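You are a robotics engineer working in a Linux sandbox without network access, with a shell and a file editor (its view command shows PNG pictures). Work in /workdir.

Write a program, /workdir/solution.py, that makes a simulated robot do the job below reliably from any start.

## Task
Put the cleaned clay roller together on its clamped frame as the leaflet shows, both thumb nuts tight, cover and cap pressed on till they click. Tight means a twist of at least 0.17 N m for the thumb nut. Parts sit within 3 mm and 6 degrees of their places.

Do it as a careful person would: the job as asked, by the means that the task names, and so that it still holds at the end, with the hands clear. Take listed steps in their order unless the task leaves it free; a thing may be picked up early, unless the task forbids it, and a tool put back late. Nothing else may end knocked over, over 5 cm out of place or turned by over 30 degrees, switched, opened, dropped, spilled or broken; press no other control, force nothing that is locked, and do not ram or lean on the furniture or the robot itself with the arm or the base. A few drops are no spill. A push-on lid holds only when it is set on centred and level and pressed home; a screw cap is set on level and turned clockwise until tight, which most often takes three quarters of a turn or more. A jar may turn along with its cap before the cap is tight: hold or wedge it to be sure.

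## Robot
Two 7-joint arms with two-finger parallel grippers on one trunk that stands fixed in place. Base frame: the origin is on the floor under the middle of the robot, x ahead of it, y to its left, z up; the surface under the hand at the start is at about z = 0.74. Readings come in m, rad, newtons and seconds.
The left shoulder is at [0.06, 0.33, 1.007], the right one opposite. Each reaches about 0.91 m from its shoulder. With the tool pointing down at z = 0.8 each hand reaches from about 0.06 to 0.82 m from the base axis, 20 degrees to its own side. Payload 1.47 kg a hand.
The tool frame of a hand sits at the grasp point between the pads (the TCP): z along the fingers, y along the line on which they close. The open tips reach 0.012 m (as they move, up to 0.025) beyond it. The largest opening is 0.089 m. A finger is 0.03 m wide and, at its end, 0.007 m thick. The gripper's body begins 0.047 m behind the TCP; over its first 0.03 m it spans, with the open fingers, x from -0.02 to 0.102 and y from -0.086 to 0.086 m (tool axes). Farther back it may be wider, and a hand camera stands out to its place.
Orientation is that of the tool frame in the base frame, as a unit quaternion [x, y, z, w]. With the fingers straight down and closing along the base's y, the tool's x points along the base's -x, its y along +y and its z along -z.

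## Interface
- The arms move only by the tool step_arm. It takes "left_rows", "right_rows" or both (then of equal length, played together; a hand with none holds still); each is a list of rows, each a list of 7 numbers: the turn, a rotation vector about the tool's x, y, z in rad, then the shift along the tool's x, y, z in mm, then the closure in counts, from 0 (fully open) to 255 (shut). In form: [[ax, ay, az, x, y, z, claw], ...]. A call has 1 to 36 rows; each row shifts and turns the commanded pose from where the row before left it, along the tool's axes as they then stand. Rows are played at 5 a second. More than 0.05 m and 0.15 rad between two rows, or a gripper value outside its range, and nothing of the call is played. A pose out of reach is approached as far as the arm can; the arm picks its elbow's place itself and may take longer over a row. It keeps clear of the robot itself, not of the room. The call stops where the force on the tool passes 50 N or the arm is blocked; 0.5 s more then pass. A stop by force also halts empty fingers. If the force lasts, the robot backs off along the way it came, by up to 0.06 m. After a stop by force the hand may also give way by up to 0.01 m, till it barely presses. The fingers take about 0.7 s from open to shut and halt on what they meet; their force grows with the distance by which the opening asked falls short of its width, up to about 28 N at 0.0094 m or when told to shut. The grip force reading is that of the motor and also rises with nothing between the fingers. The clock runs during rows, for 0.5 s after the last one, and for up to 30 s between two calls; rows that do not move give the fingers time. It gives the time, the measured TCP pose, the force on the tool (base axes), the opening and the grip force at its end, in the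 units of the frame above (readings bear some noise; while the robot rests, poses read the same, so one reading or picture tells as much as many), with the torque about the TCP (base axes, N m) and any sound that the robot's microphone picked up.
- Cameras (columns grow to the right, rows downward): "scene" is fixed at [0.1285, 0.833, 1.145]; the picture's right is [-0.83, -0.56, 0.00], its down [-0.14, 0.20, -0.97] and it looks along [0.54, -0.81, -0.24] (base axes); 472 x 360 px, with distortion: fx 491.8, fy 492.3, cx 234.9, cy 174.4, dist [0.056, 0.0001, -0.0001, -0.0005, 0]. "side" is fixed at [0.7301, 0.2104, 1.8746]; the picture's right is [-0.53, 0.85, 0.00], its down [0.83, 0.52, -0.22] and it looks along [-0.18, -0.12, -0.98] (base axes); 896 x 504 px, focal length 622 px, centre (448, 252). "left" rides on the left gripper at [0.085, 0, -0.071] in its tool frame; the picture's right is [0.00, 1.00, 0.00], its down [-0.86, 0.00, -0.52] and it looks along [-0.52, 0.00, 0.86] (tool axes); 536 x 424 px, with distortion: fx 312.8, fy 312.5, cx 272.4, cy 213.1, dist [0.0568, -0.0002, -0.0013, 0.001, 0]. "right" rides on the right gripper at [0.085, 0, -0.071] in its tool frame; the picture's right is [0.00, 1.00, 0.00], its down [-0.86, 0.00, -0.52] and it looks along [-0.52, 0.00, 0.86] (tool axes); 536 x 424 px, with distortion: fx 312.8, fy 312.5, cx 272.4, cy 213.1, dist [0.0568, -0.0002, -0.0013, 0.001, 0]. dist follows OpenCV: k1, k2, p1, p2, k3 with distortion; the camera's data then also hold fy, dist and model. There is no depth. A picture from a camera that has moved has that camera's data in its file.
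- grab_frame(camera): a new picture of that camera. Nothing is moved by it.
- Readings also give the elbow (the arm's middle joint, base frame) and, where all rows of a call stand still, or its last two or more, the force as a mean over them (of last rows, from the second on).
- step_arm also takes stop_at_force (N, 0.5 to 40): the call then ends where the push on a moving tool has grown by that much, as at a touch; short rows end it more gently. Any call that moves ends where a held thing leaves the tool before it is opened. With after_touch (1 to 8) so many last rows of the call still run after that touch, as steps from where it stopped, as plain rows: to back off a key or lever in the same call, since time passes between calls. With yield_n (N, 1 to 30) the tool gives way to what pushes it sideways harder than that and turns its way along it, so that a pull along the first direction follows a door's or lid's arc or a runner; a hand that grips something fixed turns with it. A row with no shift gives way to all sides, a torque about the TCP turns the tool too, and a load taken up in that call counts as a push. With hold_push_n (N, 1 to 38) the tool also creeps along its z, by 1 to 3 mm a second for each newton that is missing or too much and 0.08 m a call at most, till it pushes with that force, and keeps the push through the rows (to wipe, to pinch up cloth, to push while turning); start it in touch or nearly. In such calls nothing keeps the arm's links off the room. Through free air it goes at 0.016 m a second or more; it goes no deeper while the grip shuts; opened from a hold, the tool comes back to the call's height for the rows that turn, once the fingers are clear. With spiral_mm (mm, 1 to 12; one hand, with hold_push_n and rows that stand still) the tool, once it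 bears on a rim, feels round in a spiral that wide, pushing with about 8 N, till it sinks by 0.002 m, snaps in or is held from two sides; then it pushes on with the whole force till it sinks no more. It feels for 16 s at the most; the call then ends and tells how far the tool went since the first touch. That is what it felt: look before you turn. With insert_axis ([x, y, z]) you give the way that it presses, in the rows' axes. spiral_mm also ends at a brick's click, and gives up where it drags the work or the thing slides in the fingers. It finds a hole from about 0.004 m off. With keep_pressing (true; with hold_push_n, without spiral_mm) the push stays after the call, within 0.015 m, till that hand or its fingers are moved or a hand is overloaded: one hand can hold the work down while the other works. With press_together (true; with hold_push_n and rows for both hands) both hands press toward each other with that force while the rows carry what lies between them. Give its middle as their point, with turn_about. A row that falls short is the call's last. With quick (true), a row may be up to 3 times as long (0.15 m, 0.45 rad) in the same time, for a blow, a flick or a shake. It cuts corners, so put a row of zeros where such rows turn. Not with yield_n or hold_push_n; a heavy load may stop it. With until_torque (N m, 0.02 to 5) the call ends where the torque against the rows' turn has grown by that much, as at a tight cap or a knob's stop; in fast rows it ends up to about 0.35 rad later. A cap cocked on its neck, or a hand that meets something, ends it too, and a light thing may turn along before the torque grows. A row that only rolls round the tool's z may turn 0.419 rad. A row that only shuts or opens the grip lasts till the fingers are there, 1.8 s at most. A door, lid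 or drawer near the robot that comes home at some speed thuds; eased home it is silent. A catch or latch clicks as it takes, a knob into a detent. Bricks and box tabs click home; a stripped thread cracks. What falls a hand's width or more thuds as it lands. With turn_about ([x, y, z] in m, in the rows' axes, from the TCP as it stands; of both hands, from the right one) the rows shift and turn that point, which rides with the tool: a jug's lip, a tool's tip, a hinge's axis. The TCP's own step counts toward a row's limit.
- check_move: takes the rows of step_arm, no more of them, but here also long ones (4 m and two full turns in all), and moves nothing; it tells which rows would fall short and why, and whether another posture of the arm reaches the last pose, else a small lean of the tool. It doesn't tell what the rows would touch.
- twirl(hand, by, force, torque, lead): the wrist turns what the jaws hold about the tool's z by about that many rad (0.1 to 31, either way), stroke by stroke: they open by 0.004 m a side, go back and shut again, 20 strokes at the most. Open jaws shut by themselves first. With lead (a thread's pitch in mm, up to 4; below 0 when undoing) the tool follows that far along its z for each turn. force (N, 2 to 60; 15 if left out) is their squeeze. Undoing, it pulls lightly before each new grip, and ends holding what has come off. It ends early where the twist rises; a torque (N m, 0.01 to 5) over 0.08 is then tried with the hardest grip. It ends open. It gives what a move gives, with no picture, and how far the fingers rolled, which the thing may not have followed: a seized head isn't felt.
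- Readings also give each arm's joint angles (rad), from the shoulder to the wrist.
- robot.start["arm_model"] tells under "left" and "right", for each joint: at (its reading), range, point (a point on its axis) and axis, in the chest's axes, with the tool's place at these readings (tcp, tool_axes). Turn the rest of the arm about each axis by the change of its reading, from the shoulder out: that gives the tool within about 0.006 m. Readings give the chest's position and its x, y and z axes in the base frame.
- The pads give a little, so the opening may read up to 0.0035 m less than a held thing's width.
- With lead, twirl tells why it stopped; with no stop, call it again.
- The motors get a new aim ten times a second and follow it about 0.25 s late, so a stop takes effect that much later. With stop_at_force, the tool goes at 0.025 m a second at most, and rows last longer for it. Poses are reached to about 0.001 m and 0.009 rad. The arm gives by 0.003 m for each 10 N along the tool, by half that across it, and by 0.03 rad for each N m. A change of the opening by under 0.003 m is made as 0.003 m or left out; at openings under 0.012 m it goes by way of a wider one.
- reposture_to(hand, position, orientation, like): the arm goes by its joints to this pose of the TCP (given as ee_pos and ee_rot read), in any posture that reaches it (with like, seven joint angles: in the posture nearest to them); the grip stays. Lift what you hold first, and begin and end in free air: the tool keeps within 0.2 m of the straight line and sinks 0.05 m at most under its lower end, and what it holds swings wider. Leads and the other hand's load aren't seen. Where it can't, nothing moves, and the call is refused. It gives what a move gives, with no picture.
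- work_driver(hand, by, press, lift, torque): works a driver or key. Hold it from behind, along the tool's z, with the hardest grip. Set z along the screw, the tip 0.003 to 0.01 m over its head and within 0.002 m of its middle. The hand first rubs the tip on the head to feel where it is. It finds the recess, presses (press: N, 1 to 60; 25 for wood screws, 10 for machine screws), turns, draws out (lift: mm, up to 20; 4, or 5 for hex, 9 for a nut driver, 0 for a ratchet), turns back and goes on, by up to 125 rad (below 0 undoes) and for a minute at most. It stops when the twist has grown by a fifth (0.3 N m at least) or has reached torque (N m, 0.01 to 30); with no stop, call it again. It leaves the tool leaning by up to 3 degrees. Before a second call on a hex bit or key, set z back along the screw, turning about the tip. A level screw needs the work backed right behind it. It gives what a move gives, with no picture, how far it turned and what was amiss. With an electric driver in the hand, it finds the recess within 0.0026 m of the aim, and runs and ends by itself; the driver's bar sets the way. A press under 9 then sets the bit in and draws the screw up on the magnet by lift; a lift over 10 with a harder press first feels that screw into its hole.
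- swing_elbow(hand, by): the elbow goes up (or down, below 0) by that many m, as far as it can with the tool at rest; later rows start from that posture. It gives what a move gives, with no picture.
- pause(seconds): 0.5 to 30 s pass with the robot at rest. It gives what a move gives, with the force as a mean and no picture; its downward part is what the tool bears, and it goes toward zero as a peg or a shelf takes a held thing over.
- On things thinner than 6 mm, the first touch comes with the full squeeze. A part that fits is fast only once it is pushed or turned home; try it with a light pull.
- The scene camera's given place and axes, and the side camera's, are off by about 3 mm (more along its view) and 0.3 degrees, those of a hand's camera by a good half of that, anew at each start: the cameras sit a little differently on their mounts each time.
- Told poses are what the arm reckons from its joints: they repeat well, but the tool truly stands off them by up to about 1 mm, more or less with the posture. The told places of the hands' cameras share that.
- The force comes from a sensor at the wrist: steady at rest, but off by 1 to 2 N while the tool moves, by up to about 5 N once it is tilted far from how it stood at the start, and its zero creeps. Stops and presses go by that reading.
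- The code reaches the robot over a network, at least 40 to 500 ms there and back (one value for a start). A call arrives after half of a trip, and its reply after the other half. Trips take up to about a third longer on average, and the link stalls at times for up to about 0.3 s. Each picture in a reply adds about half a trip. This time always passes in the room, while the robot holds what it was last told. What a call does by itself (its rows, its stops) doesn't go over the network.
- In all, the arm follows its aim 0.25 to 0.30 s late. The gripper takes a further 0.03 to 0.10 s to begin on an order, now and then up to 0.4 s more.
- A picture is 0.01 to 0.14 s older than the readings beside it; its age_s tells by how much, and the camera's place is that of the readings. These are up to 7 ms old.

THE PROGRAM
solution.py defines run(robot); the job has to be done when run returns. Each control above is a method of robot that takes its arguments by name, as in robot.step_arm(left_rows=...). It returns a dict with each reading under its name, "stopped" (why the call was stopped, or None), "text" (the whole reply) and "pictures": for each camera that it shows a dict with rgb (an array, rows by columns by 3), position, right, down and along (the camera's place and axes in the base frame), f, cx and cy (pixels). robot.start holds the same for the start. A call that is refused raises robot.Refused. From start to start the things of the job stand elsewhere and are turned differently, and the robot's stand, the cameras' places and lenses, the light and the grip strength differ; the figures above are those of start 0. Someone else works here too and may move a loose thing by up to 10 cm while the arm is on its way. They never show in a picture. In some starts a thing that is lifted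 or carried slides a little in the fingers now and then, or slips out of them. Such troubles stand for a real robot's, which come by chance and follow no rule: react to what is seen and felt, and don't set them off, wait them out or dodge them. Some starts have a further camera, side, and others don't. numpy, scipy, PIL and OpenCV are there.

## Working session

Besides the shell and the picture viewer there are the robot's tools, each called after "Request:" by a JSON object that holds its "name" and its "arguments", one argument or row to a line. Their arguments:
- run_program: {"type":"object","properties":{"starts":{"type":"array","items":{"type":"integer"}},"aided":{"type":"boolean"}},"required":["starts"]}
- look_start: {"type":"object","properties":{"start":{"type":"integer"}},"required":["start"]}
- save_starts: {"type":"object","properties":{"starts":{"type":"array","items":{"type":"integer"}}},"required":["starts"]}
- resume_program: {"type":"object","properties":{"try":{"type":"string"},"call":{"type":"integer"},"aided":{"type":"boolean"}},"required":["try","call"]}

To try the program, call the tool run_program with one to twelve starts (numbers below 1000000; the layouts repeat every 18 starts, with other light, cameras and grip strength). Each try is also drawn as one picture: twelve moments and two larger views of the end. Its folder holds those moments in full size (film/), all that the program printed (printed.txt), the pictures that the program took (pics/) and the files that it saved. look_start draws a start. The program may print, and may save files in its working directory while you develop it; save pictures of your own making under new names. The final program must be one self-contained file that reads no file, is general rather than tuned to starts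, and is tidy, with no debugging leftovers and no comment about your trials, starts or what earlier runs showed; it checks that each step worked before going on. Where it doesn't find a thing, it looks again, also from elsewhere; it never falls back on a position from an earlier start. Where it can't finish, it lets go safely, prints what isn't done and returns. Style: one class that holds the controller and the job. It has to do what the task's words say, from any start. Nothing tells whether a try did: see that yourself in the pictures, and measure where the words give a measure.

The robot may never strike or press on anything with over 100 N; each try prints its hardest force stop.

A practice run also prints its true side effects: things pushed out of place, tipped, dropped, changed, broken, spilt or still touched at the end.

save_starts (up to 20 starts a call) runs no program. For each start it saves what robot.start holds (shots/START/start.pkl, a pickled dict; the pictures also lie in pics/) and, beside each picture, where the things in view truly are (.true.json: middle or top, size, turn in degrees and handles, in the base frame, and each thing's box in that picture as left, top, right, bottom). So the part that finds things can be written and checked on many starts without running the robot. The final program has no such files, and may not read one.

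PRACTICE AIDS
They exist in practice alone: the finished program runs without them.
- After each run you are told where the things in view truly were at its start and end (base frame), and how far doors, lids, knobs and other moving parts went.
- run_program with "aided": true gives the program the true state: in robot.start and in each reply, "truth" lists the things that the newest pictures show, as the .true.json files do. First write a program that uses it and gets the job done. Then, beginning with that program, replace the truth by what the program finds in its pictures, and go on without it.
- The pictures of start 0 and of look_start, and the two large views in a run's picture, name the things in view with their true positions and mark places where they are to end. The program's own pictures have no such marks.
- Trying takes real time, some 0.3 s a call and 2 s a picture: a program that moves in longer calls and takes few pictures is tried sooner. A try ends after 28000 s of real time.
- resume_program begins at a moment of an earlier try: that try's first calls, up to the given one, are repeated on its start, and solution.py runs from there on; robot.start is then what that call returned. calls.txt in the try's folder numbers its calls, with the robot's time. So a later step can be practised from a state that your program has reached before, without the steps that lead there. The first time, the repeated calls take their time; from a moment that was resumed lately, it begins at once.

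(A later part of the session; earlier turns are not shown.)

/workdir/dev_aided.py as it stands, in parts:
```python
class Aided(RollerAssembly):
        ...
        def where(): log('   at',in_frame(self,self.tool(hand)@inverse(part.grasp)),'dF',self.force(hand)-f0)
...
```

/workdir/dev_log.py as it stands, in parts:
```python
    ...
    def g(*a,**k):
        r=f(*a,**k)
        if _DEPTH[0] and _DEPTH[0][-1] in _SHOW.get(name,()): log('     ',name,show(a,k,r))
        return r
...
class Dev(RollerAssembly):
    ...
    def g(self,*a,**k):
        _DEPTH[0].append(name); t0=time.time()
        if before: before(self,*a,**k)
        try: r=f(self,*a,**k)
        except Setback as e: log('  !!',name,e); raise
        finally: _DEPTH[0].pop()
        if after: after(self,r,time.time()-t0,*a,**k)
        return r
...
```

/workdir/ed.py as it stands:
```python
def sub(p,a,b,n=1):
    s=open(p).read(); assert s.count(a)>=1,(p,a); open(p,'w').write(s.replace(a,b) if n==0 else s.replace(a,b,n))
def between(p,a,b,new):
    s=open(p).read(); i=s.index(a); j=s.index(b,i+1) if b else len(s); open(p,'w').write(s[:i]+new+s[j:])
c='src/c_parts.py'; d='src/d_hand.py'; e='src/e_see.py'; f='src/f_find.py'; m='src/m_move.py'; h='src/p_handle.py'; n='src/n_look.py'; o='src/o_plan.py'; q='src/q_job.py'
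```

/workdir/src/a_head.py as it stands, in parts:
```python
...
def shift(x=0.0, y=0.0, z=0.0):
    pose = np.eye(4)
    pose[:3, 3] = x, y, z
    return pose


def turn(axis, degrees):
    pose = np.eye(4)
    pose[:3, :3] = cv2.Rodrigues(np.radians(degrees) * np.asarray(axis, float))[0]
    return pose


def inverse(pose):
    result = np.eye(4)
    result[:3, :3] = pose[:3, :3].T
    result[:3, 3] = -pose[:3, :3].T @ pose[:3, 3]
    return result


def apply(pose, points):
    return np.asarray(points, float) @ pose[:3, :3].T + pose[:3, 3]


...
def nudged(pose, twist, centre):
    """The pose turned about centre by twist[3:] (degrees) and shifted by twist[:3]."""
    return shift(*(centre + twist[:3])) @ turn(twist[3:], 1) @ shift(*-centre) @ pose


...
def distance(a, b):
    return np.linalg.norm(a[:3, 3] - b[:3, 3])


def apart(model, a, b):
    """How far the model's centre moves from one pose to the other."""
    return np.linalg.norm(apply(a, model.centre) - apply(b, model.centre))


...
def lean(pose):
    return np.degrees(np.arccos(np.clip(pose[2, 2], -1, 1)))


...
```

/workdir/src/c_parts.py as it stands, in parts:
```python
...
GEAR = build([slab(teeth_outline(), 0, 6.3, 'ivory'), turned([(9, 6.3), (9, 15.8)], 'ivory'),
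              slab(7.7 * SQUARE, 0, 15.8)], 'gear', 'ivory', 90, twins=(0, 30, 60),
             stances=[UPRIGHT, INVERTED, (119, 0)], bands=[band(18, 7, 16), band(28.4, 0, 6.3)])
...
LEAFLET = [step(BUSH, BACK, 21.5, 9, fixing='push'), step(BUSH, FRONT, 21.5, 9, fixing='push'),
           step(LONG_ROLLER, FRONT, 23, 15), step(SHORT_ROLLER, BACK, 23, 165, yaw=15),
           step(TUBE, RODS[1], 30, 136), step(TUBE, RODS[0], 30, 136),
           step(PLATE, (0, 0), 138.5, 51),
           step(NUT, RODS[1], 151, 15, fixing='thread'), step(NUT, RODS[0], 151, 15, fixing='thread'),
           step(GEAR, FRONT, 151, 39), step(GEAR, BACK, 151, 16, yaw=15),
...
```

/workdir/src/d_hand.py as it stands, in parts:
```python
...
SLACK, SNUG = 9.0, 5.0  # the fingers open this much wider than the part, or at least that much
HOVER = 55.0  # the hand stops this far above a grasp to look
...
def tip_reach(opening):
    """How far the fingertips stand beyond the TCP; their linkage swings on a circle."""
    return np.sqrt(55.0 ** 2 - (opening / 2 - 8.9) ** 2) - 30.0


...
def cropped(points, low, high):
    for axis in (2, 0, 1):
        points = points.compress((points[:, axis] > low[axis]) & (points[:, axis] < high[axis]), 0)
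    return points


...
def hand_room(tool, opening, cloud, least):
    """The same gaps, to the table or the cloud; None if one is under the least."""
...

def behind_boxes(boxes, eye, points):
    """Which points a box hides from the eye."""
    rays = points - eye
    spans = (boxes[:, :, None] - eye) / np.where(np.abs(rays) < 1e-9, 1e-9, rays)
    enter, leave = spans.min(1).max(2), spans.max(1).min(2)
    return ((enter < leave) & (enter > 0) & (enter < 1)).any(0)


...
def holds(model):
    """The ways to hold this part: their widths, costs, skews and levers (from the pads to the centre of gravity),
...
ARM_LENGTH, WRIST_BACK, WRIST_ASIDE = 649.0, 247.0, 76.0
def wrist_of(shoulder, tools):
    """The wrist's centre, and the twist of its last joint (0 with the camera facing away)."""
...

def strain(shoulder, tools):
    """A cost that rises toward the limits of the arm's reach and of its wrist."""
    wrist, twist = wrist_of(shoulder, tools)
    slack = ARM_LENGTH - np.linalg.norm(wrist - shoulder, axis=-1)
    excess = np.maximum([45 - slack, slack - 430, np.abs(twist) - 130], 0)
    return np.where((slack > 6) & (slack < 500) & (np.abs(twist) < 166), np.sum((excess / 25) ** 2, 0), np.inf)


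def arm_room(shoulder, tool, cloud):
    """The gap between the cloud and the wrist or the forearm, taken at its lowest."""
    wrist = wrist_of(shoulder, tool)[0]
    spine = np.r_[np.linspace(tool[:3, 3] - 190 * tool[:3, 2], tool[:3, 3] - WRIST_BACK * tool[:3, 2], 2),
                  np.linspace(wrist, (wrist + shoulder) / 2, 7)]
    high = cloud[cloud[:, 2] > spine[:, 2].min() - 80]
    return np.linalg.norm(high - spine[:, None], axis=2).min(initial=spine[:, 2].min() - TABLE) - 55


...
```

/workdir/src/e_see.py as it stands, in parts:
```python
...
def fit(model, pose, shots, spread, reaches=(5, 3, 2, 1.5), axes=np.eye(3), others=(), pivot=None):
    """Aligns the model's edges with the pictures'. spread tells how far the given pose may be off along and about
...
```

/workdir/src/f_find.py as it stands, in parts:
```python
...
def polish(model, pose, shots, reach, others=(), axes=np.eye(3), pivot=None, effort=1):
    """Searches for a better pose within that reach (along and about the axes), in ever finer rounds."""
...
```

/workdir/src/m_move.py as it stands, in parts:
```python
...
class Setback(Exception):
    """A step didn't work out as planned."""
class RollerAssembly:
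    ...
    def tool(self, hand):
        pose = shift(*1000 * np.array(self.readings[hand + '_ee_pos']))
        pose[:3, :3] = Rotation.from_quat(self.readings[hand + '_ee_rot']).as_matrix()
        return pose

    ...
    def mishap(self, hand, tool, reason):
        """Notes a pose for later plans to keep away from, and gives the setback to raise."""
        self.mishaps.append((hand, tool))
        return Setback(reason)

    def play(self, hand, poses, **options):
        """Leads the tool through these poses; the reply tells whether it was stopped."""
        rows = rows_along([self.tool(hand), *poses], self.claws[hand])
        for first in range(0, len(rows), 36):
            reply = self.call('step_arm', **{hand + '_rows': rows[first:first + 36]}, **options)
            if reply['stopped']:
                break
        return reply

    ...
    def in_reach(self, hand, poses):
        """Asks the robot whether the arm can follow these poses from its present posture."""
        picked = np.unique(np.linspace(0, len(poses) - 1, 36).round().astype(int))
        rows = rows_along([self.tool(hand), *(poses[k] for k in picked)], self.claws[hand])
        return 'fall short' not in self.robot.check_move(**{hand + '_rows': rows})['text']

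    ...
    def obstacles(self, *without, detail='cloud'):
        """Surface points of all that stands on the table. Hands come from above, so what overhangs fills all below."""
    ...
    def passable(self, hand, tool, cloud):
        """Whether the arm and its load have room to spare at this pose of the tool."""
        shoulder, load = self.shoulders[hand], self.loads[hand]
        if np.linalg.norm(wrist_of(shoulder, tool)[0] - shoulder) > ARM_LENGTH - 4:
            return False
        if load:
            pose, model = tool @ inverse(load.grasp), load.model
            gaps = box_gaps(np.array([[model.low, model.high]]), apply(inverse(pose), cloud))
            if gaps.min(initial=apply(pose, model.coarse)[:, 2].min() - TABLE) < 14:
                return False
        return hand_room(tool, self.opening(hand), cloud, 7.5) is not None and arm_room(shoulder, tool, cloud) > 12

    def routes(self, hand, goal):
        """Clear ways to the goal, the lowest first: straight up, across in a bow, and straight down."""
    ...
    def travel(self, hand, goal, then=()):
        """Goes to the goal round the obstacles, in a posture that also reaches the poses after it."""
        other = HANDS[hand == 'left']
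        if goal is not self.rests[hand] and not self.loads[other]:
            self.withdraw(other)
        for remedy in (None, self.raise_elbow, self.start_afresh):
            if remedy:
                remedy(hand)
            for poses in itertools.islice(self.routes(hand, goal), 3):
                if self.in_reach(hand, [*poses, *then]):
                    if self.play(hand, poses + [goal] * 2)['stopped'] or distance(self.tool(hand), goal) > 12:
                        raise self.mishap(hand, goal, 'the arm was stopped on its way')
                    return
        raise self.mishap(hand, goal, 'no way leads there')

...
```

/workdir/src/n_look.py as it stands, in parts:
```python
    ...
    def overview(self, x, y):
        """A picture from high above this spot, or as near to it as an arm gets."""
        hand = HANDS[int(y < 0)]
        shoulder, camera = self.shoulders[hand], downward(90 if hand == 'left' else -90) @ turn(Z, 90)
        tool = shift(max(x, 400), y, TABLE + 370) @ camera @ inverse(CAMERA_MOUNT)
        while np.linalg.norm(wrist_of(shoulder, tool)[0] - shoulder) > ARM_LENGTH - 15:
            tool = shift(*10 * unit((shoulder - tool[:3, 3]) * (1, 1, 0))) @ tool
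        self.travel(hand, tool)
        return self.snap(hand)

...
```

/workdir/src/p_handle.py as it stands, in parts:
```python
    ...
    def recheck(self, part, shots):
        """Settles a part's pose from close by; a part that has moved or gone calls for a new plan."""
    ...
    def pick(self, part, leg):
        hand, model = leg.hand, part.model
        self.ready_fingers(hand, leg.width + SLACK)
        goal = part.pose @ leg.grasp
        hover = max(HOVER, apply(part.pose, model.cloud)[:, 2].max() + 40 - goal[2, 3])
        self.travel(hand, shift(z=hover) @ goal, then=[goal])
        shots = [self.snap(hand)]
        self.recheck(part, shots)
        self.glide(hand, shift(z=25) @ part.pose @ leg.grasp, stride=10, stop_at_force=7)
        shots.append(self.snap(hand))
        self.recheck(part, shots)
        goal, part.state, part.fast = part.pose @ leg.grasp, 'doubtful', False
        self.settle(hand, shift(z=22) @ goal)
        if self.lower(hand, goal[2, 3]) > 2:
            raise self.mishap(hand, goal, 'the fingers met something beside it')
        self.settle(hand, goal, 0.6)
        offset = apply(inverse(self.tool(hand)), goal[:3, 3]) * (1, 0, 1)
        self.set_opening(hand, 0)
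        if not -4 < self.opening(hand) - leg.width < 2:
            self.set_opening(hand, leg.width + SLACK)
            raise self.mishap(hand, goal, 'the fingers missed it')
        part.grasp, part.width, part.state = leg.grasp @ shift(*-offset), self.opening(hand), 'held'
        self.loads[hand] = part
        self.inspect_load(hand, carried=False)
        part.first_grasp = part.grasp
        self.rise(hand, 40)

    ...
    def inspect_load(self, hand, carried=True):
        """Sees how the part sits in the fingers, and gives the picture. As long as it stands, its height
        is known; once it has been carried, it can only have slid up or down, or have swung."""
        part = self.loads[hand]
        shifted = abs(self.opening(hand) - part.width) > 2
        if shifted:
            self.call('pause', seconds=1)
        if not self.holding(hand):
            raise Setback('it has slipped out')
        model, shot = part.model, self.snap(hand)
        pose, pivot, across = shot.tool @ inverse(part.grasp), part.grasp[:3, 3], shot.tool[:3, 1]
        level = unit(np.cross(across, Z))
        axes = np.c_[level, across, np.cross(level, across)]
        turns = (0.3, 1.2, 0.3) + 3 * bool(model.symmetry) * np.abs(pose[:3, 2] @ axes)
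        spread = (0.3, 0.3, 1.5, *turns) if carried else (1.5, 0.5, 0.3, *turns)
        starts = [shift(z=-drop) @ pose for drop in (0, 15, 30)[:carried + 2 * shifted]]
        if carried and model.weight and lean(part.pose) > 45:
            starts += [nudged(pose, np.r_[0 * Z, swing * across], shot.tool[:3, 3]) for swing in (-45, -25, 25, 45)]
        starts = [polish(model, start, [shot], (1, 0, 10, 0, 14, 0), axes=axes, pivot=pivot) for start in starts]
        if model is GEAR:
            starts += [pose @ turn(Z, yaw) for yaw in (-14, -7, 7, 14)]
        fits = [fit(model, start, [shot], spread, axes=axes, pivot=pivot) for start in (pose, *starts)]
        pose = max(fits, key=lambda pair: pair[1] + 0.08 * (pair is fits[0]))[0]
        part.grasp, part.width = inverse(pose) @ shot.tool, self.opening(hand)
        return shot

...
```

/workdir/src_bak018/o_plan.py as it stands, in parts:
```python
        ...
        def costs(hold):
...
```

View /tmp/v.png

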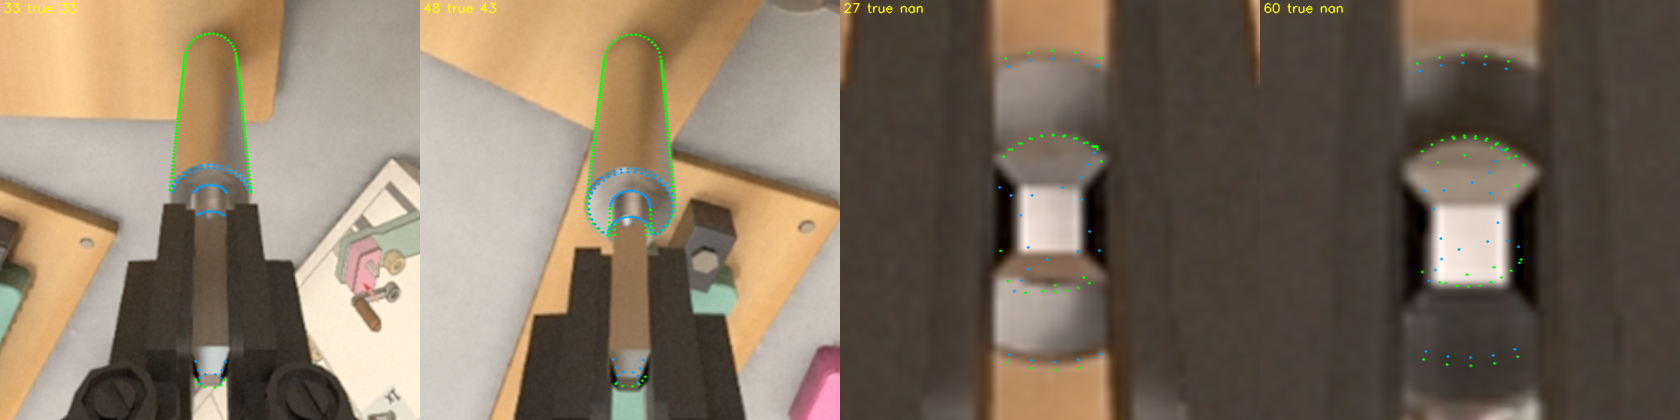

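```bash
cd /workdir; cat > /tmp/e.py <<'P'
from ed import *
sub(d,'''def behind_boxes(''','''def fills(model, grasp, opening):
    """Whether the part, held in this way, is as wide between the pads as they are apart."""
    tip = tip_reach(opening)
    between = cropped(apply(inverse(grasp), model.cloud), (-15, -45, tip - 38), (15, 45, tip - 1))
    return -2.5 < 2 * np.abs(between[:, 1]).max(initial=0) - opening < 4.5


def behind_boxes(''')
between(d,'''def strain(''','''def arm_room(''','''def slack_of(shoulder, tools):
    """How much farther the arm could stretch."""
    return ARM_LENGTH - np.linalg.norm(wrist_of(shoulder, tools)[0] - shoulder, axis=-1)


def strain(shoulder, tools):
    """A cost that rises toward the limits of the arm's reach and of its wrist."""
    slack, twist = slack_of(shoulder, tools), np.abs(wrist_of(shoulder, tools)[1])
    excess = np.maximum([45 - slack, 4 * (18 - slack), slack - 430, twist - 130], 0)
    return np.where((slack > 6) & (slack < 500) & (twist < 166), np.sum((excess / 25) ** 2, 0), np.inf)


''')
sub(m,'''np.linalg.norm(wrist_of(shoulder, tool)[0] - shoulder) > ARM_LENGTH - 4''','''slack_of(shoulder, tool) < 4''')
sub(n,'''np.linalg.norm(wrist_of(shoulder, tool)[0] - shoulder) > ARM_LENGTH - 15''','''slack_of(shoulder, tool) < 15''')
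sub(m,'''            if reply['stopped']:
                break''','''            if reply['stopped'] or 'out of reach' in reply['text']:
                break''')
between(m,'''            for poses in itertools.islice(self.routes(hand, goal), 3):''','''        raise self.mishap(hand, goal, 'no way leads there')''','''            poses = next((poses for poses in itertools.islice(self.routes(hand, goal), 3)
                          if self.in_reach(hand, [*poses, *then])), None)
            if poses:
                reply = self.play(hand, poses + [goal] * 2)
                if distance(self.tool(hand), goal) < 12 and not reply['stopped']:
                    return
                if 'out of reach' not in reply['text']:
                    raise self.mishap(hand, goal, 'the arm was stopped on its way')
''')
sub(h,'''        self.recheck(part, shots)
        goal, part.state, part.fast = part.pose @ leg.grasp, 'doubtful', False
''','''        self.recheck(part, shots)
        goal = part.pose @ leg.grasp
        if (slack_of(self.shoulders[hand], shift(z=HOVER) @ goal) < 4
                or hand_room(goal, leg.width + SNUG, self.obstacles(part), 0.5) is None):
            raise Setback('it lies otherwise than planned')
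        part.state, part.fast = 'doubtful', False
''')
between(h,'''        starts = [shift(z=-drop) @ pose for drop in (0, 15, 30)''','''        part.grasp, part.width = inverse(pose) @ shot.tool''','''        starts = [pose] * carried
        if carried and model.weight and lean(part.pose) > 45:
            starts += [nudged(pose, np.r_[0 * Z, swing * across], shot.tool[:3, 3]) for swing in (-45, -25, 25, 45)]
        starts = [polish(model, start, [shot], (1, 0, 10, 0, 14, 0), axes=axes, pivot=pivot) for start in starts]
        if shifted:
            starts += [start for start in (shift(z=-drop) @ pose for drop in range(3, 90, 3))
                       if fills(model, inverse(start) @ shot.tool, shot.opening)]
        if model is GEAR:
            starts += [pose @ turn(Z, yaw) for yaw in (-14, -7, 7, 14)]
        fits = [fit(model, start, [shot], spread, axes=axes, pivot=pivot) for start in (pose, *starts)]
        pose = max(fits, key=lambda pair: pair[1] + 0.08 * (pair is fits[0])
                   + fills(model, inverse(pair[0]) @ shot.tool, shot.opening))[0]
''')
P
PYTHONPATH=.:$PYTHONPATH python3 /tmp/e.py; cat > /tmp/t.py <<'P'
from dev import *
for M in {s.model for s in LEAFLET}:
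    H=holds(M); ok=np.array([[fills(M,g[0],w-dw) for dw in (0,1.5)] for g,w in zip(H.grasps,H.widths)]); print(M.name,len(ok),ok.mean(0).round(3), H.costs[~ok.all(1)].min(initial=99).round(1))
P
export OMP_NUM_THREADS=1; PYTHONPATH=.:$PYTHONPATH python3 /tmp/t.py; (python3 plantest.py 0 1 2 3 4 5 6 7 8 > /tmp/p0.txt &); python3 plantest.py 9 10 11 12 13 14 15 16 17 > /tmp/p1.txt; sleep 15; cat /tmp/p0.txt /tmp/p1.txt | sed -E 's/\(h[0-9.]+\)//g' | cut -c1-330
```

```text
thumb nut 782 [1. 1.] 99.0
short roller 7608 [1. 1.] 99.0
side plate 2903 [1. 1.] 99.0
crank 13055 [0.984 0.984] 1.0
bush 731 [1. 1.] 99.0
long roller 7428 [1. 1.] 99.0
cover 2956 [1. 1.] 99.0
cap 798 [1. 1.] 99.0
gear 4176 [1. 1.] 99.0
spacer tube 665 [1. 1.] 99.0
0 [32s] bush:r6.4t30/30 bush:l4.1 roll:l0.3 roll:l5.3t15/15 tube:l0.7 tube:l0.6 plat:r11.0t15/15>(456,226,l0)l1.1 nut:l0.5 nut:l0.4 gear:l0.3 gear:r0.9 cove:r0.4 cran:r4.0 cap:r1.4 39
1 [6s] bush:l4.5 bush:l3.8 roll:l0.3 roll:l3.8 tube:l0.6 tube:l0.6 plat:l2.8t14/0 nut:l0.4 nut:r5.9>(494,-136,l0)l0.4 gear:l0.3 gear:r1.5 cove:l1.5 cran:r2.9 cap:l1.4 12
2 [2s] bush:l3.2 bush:l3.8 roll:l0.7t15/15 roll:l5.3t15/15 tube:l1.1t15/15 tube:l1.1t15/15 plat:r5.3t30/30 nut:l0.4 nut:l0.4 gear:r2.5t15/15 gear:r2.6t15/15 cove:l0.6 cran:l2.9 cap:r2.9t15/15 6
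3 [3s] bush:r4.3t15/15 bush:l3.8 roll:l0.7t15/15 roll:l6.5t45/45 tube:l1.2t15/15 tube:l1.1t15/15 plat:r2.4 nut:l11.1t30/30>(488,-44,l0)l3.2 nut:l1.6 gear:r0.3 gear:r1.2 cove:r0.4 cran:r2.9 cap:r1.4 9
4 [2s] bush:l2.5 bush:l3.7 roll:l0.3 roll:l5.3t15/15 tube:l0.7 tube:l0.6 plat:r1.6 nut:l0.4 nut:l0.4 gear:r0.3 gear:r0.9 cove:l0.4 cran:r2.9 cap:r1.4 7
5 [3s] bush:l2.5 bush:l3.7 roll:l0.3 roll:r3.2t15/15 tube:l0.6 tube:l0.6 plat:r0.6t8/0 nut:l0.4 nut:r0.4 gear:l0.3 gear:r0.9 cove:r3.8 cran:r2.9 cap:r1.4 8
6 [2s] bush:l3.2 bush:l3.7 roll:l0.3 roll:r3.1t30/30 tube:l0.6 tube:l0.6 plat:r1.1 nut:r0.4 nut:r0.4 gear:l0.3 gear:l0.9 cove:r0.4 cran:r2.9 cap:l1.4 7
7 [2s] bush:l2.4 bush:l23.7t15/57[4s]>(344,-116,l108)l12.3t0/15>(344,-116,l75)l7.6t15/60 roll:l0.3 roll:r1.5t15/15 tube:l0.6 tube:l0.6 plat:r1.1 nut:r0.4 nut:r0.4 gear:r0.3 gear:r0.9 cove:r0.4 cran:l2.9 cap:l1.4 14
8 [5s] bush:r2.6 bush:l3.7 roll:l0.3 roll:l3.8 tube:l0.6 tube:l0.6 plat:r0.9t11/15 nut:l7.9[5s]>(422,-4,l0)l0.4 nut:l5.7 gear:l0.3 gear:l0.9 cove:l0.4 cran:r2.9 cap:l2.0 14
9 [29s] bush:l5.3t15/15 bush:l3.7 roll:l0.3 roll:l2.2 tube:l0.6 tube:l0.6 plat:r1.1 nut:r1.3 nut:l0.4 gear:l0.3 gear:l0.9 cove:l0.6 cran:l2.9 cap:l1.4 34
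10 EARLY cap 12.4 [5s] bush:r2.5 bush:l4.1 roll:l0.4 roll:l6.1t15/15 tube:l1.1t15/15 tube:l0.6 plat:r2.6t22/15 nut:l7.5t15/15>(486,160,l0)l0.7 nut:l0.4 gear:r1.1 gear:l2.5t15/15 cove:r1.2t15/15 cran:r3.4 cap:r1.9 11
11 [6s] bush:l3.6t15/15 bush:l7.4 roll:l0.3 roll:l5.3t15/15 tube:l0.9 tube:l0.6 plat:l4.5t30/30 nut:l0.4 nut:l0.4 gear:l2.6t15/15 gear:l0.9 cove:l0.5 cran:l2.8 cap:l1.8 11
12 [2s] bush:r2.5 bush:l3.7 roll:l0.3 roll:r1.5t15/15 tube:l0.6 tube:l0.6 plat:r1.6 nut:r0.6 nut:r0.5 gear:l0.9 gear:l0.9 cove:l0.4 cran:l2.9 cap:l1.4 5
13 [2s] bush:l2.4 bush:l3.9 roll:l0.3 roll:l2.5 tube:l0.6 tube:l0.6 plat:r2.0t15/15 nut:l7.3t15/15>(444,-128,l0)l0.4 nut:l0.5 gear:l0.3 gear:l0.9 cove:l0.7 cran:r4.6 cap:l1.4 6
14 [3s] bush:l3.2t15/15 bush:l3.8 roll:l0.7t15/15 roll:l5.3t15/15 tube:l1.1t15/15 tube:l1.1t15/15 plat:r5.3t30/30 nut:l2.1 nut:l0.4 gear:l0.3 gear:l1.6 cove:r1.2t15/15 cran:l3.0 cap:l1.4 8
15 [8s] bush:l9.6[5s]>(428,74,l0)r2.4 bush:l3.7 roll:l0.7t15/15 roll:l6.5t45/45 tube:l1.1t15/15 tube:l0.7 plat:r2.8 nut:r7.3t15/15>(434,82,l0)r0.4 nut:l0.4 gear:r0.3 gear:r0.9 cove:r0.4 cran:r3.0 cap:r1.4 19
16 [2s] bush:r2.5 bush:l5.4t30/30 roll:r0.7t15/15 roll:r3.9t15/15 tube:l2.5t30/30 tube:l1.1t15/15 plat:r2.3 nut:r7.3t15/15>(434,-40,l0)r0.4 nut:r0.4 gear:r0.3 gear:r0.9 cove:r0.6 cran:r2.9 cap:r1.4 7
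17 EARLY cover 10.1 [4s] bush:l3.1t15/15 bush:l3.8 roll:l0.3 roll:l5.3t15/15 tube:l1.1t15/15 tube:l0.6 plat:r5.3t30/30 nut:l4.9 nut:l0.4 gear:r2.8t15/15 gear:l2.6t15/15 cove:l0.6 cran:l2.9 cap:l1.4 8
```

```bash
cd /workdir && ls && wc -l src/*.py && cat dev_cfg.py && cat build.py && free -m
```

```text
base0.py
build.py
calib1.py
calib2.pkl
calib2.py
calib3.py
colstat.py
colstat2.py
dev.py
dev_aided.py
dev_base.py
dev_cfg.py
dev_log.py
dev_survey.py
dimfit.py
ed.py
fitleaf.py
fitparts.py
fitparts2.py
frames.json
frames.py
geo.py
lg.sh
ly.pkl
mk_ly.py
mk_mo.py
mkcases.py
mo0.pkl
mo1.pkl
mont.py
pics
plantest.py
runs
shades.pkl
shots
shots.py
show.py
sm.sh
solution.py
src
src_bak016
src_bak018
src_bak019
src_bak020
src_bak021
start0
surveys.py
t_cal.py
t_cal2.py
t_cal3.py
t_fit.py
t_flip.py
t_flip2.py
t_fr.py
t_hand.py
t_loc.py
t_ly.py
t_ly2.py
t_mem.py
t_mo.py
t_rank.py
t_rc.py
t_re.py
t_rec.py
t_scr.py
t_sl2.py
t_slide.py
t_slips.py
t_sp.py
t_stock.py
t_sw.py
t_sweep.py
t_v1.py
truth_all.py
v_adv.py
   107 src/a_head.py
   109 src/b_solid.py
    97 src/c_parts.py
   212 src/d_hand.py
   212 src/e_see.py
   409 src/f_find.py
   201 src/m_move.py
   190 src/n_look.py
   136 src/o_plan.py
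   243 src/p_handle.py
    75 src/q_job.py
  1991 total
DROPS=0.5; LONG_SHARE=1.0; STOP_MIN=55
import glob,sys
s=''.join(open(f).read() for f in sorted(glob.glob('/workdir/src/*.py')))
for f in sys.argv[1:]: s+='\n\n'+open(f).read()
open('/workdir/solution.py','w').write(s); compile(s,'solution.py','exec'); print(len(s.splitlines()),'lines')
               total        used        free      shared  buff/cache   available
Mem:            3984         356        3273          13         586        3627
Swap:              0           0           0
```

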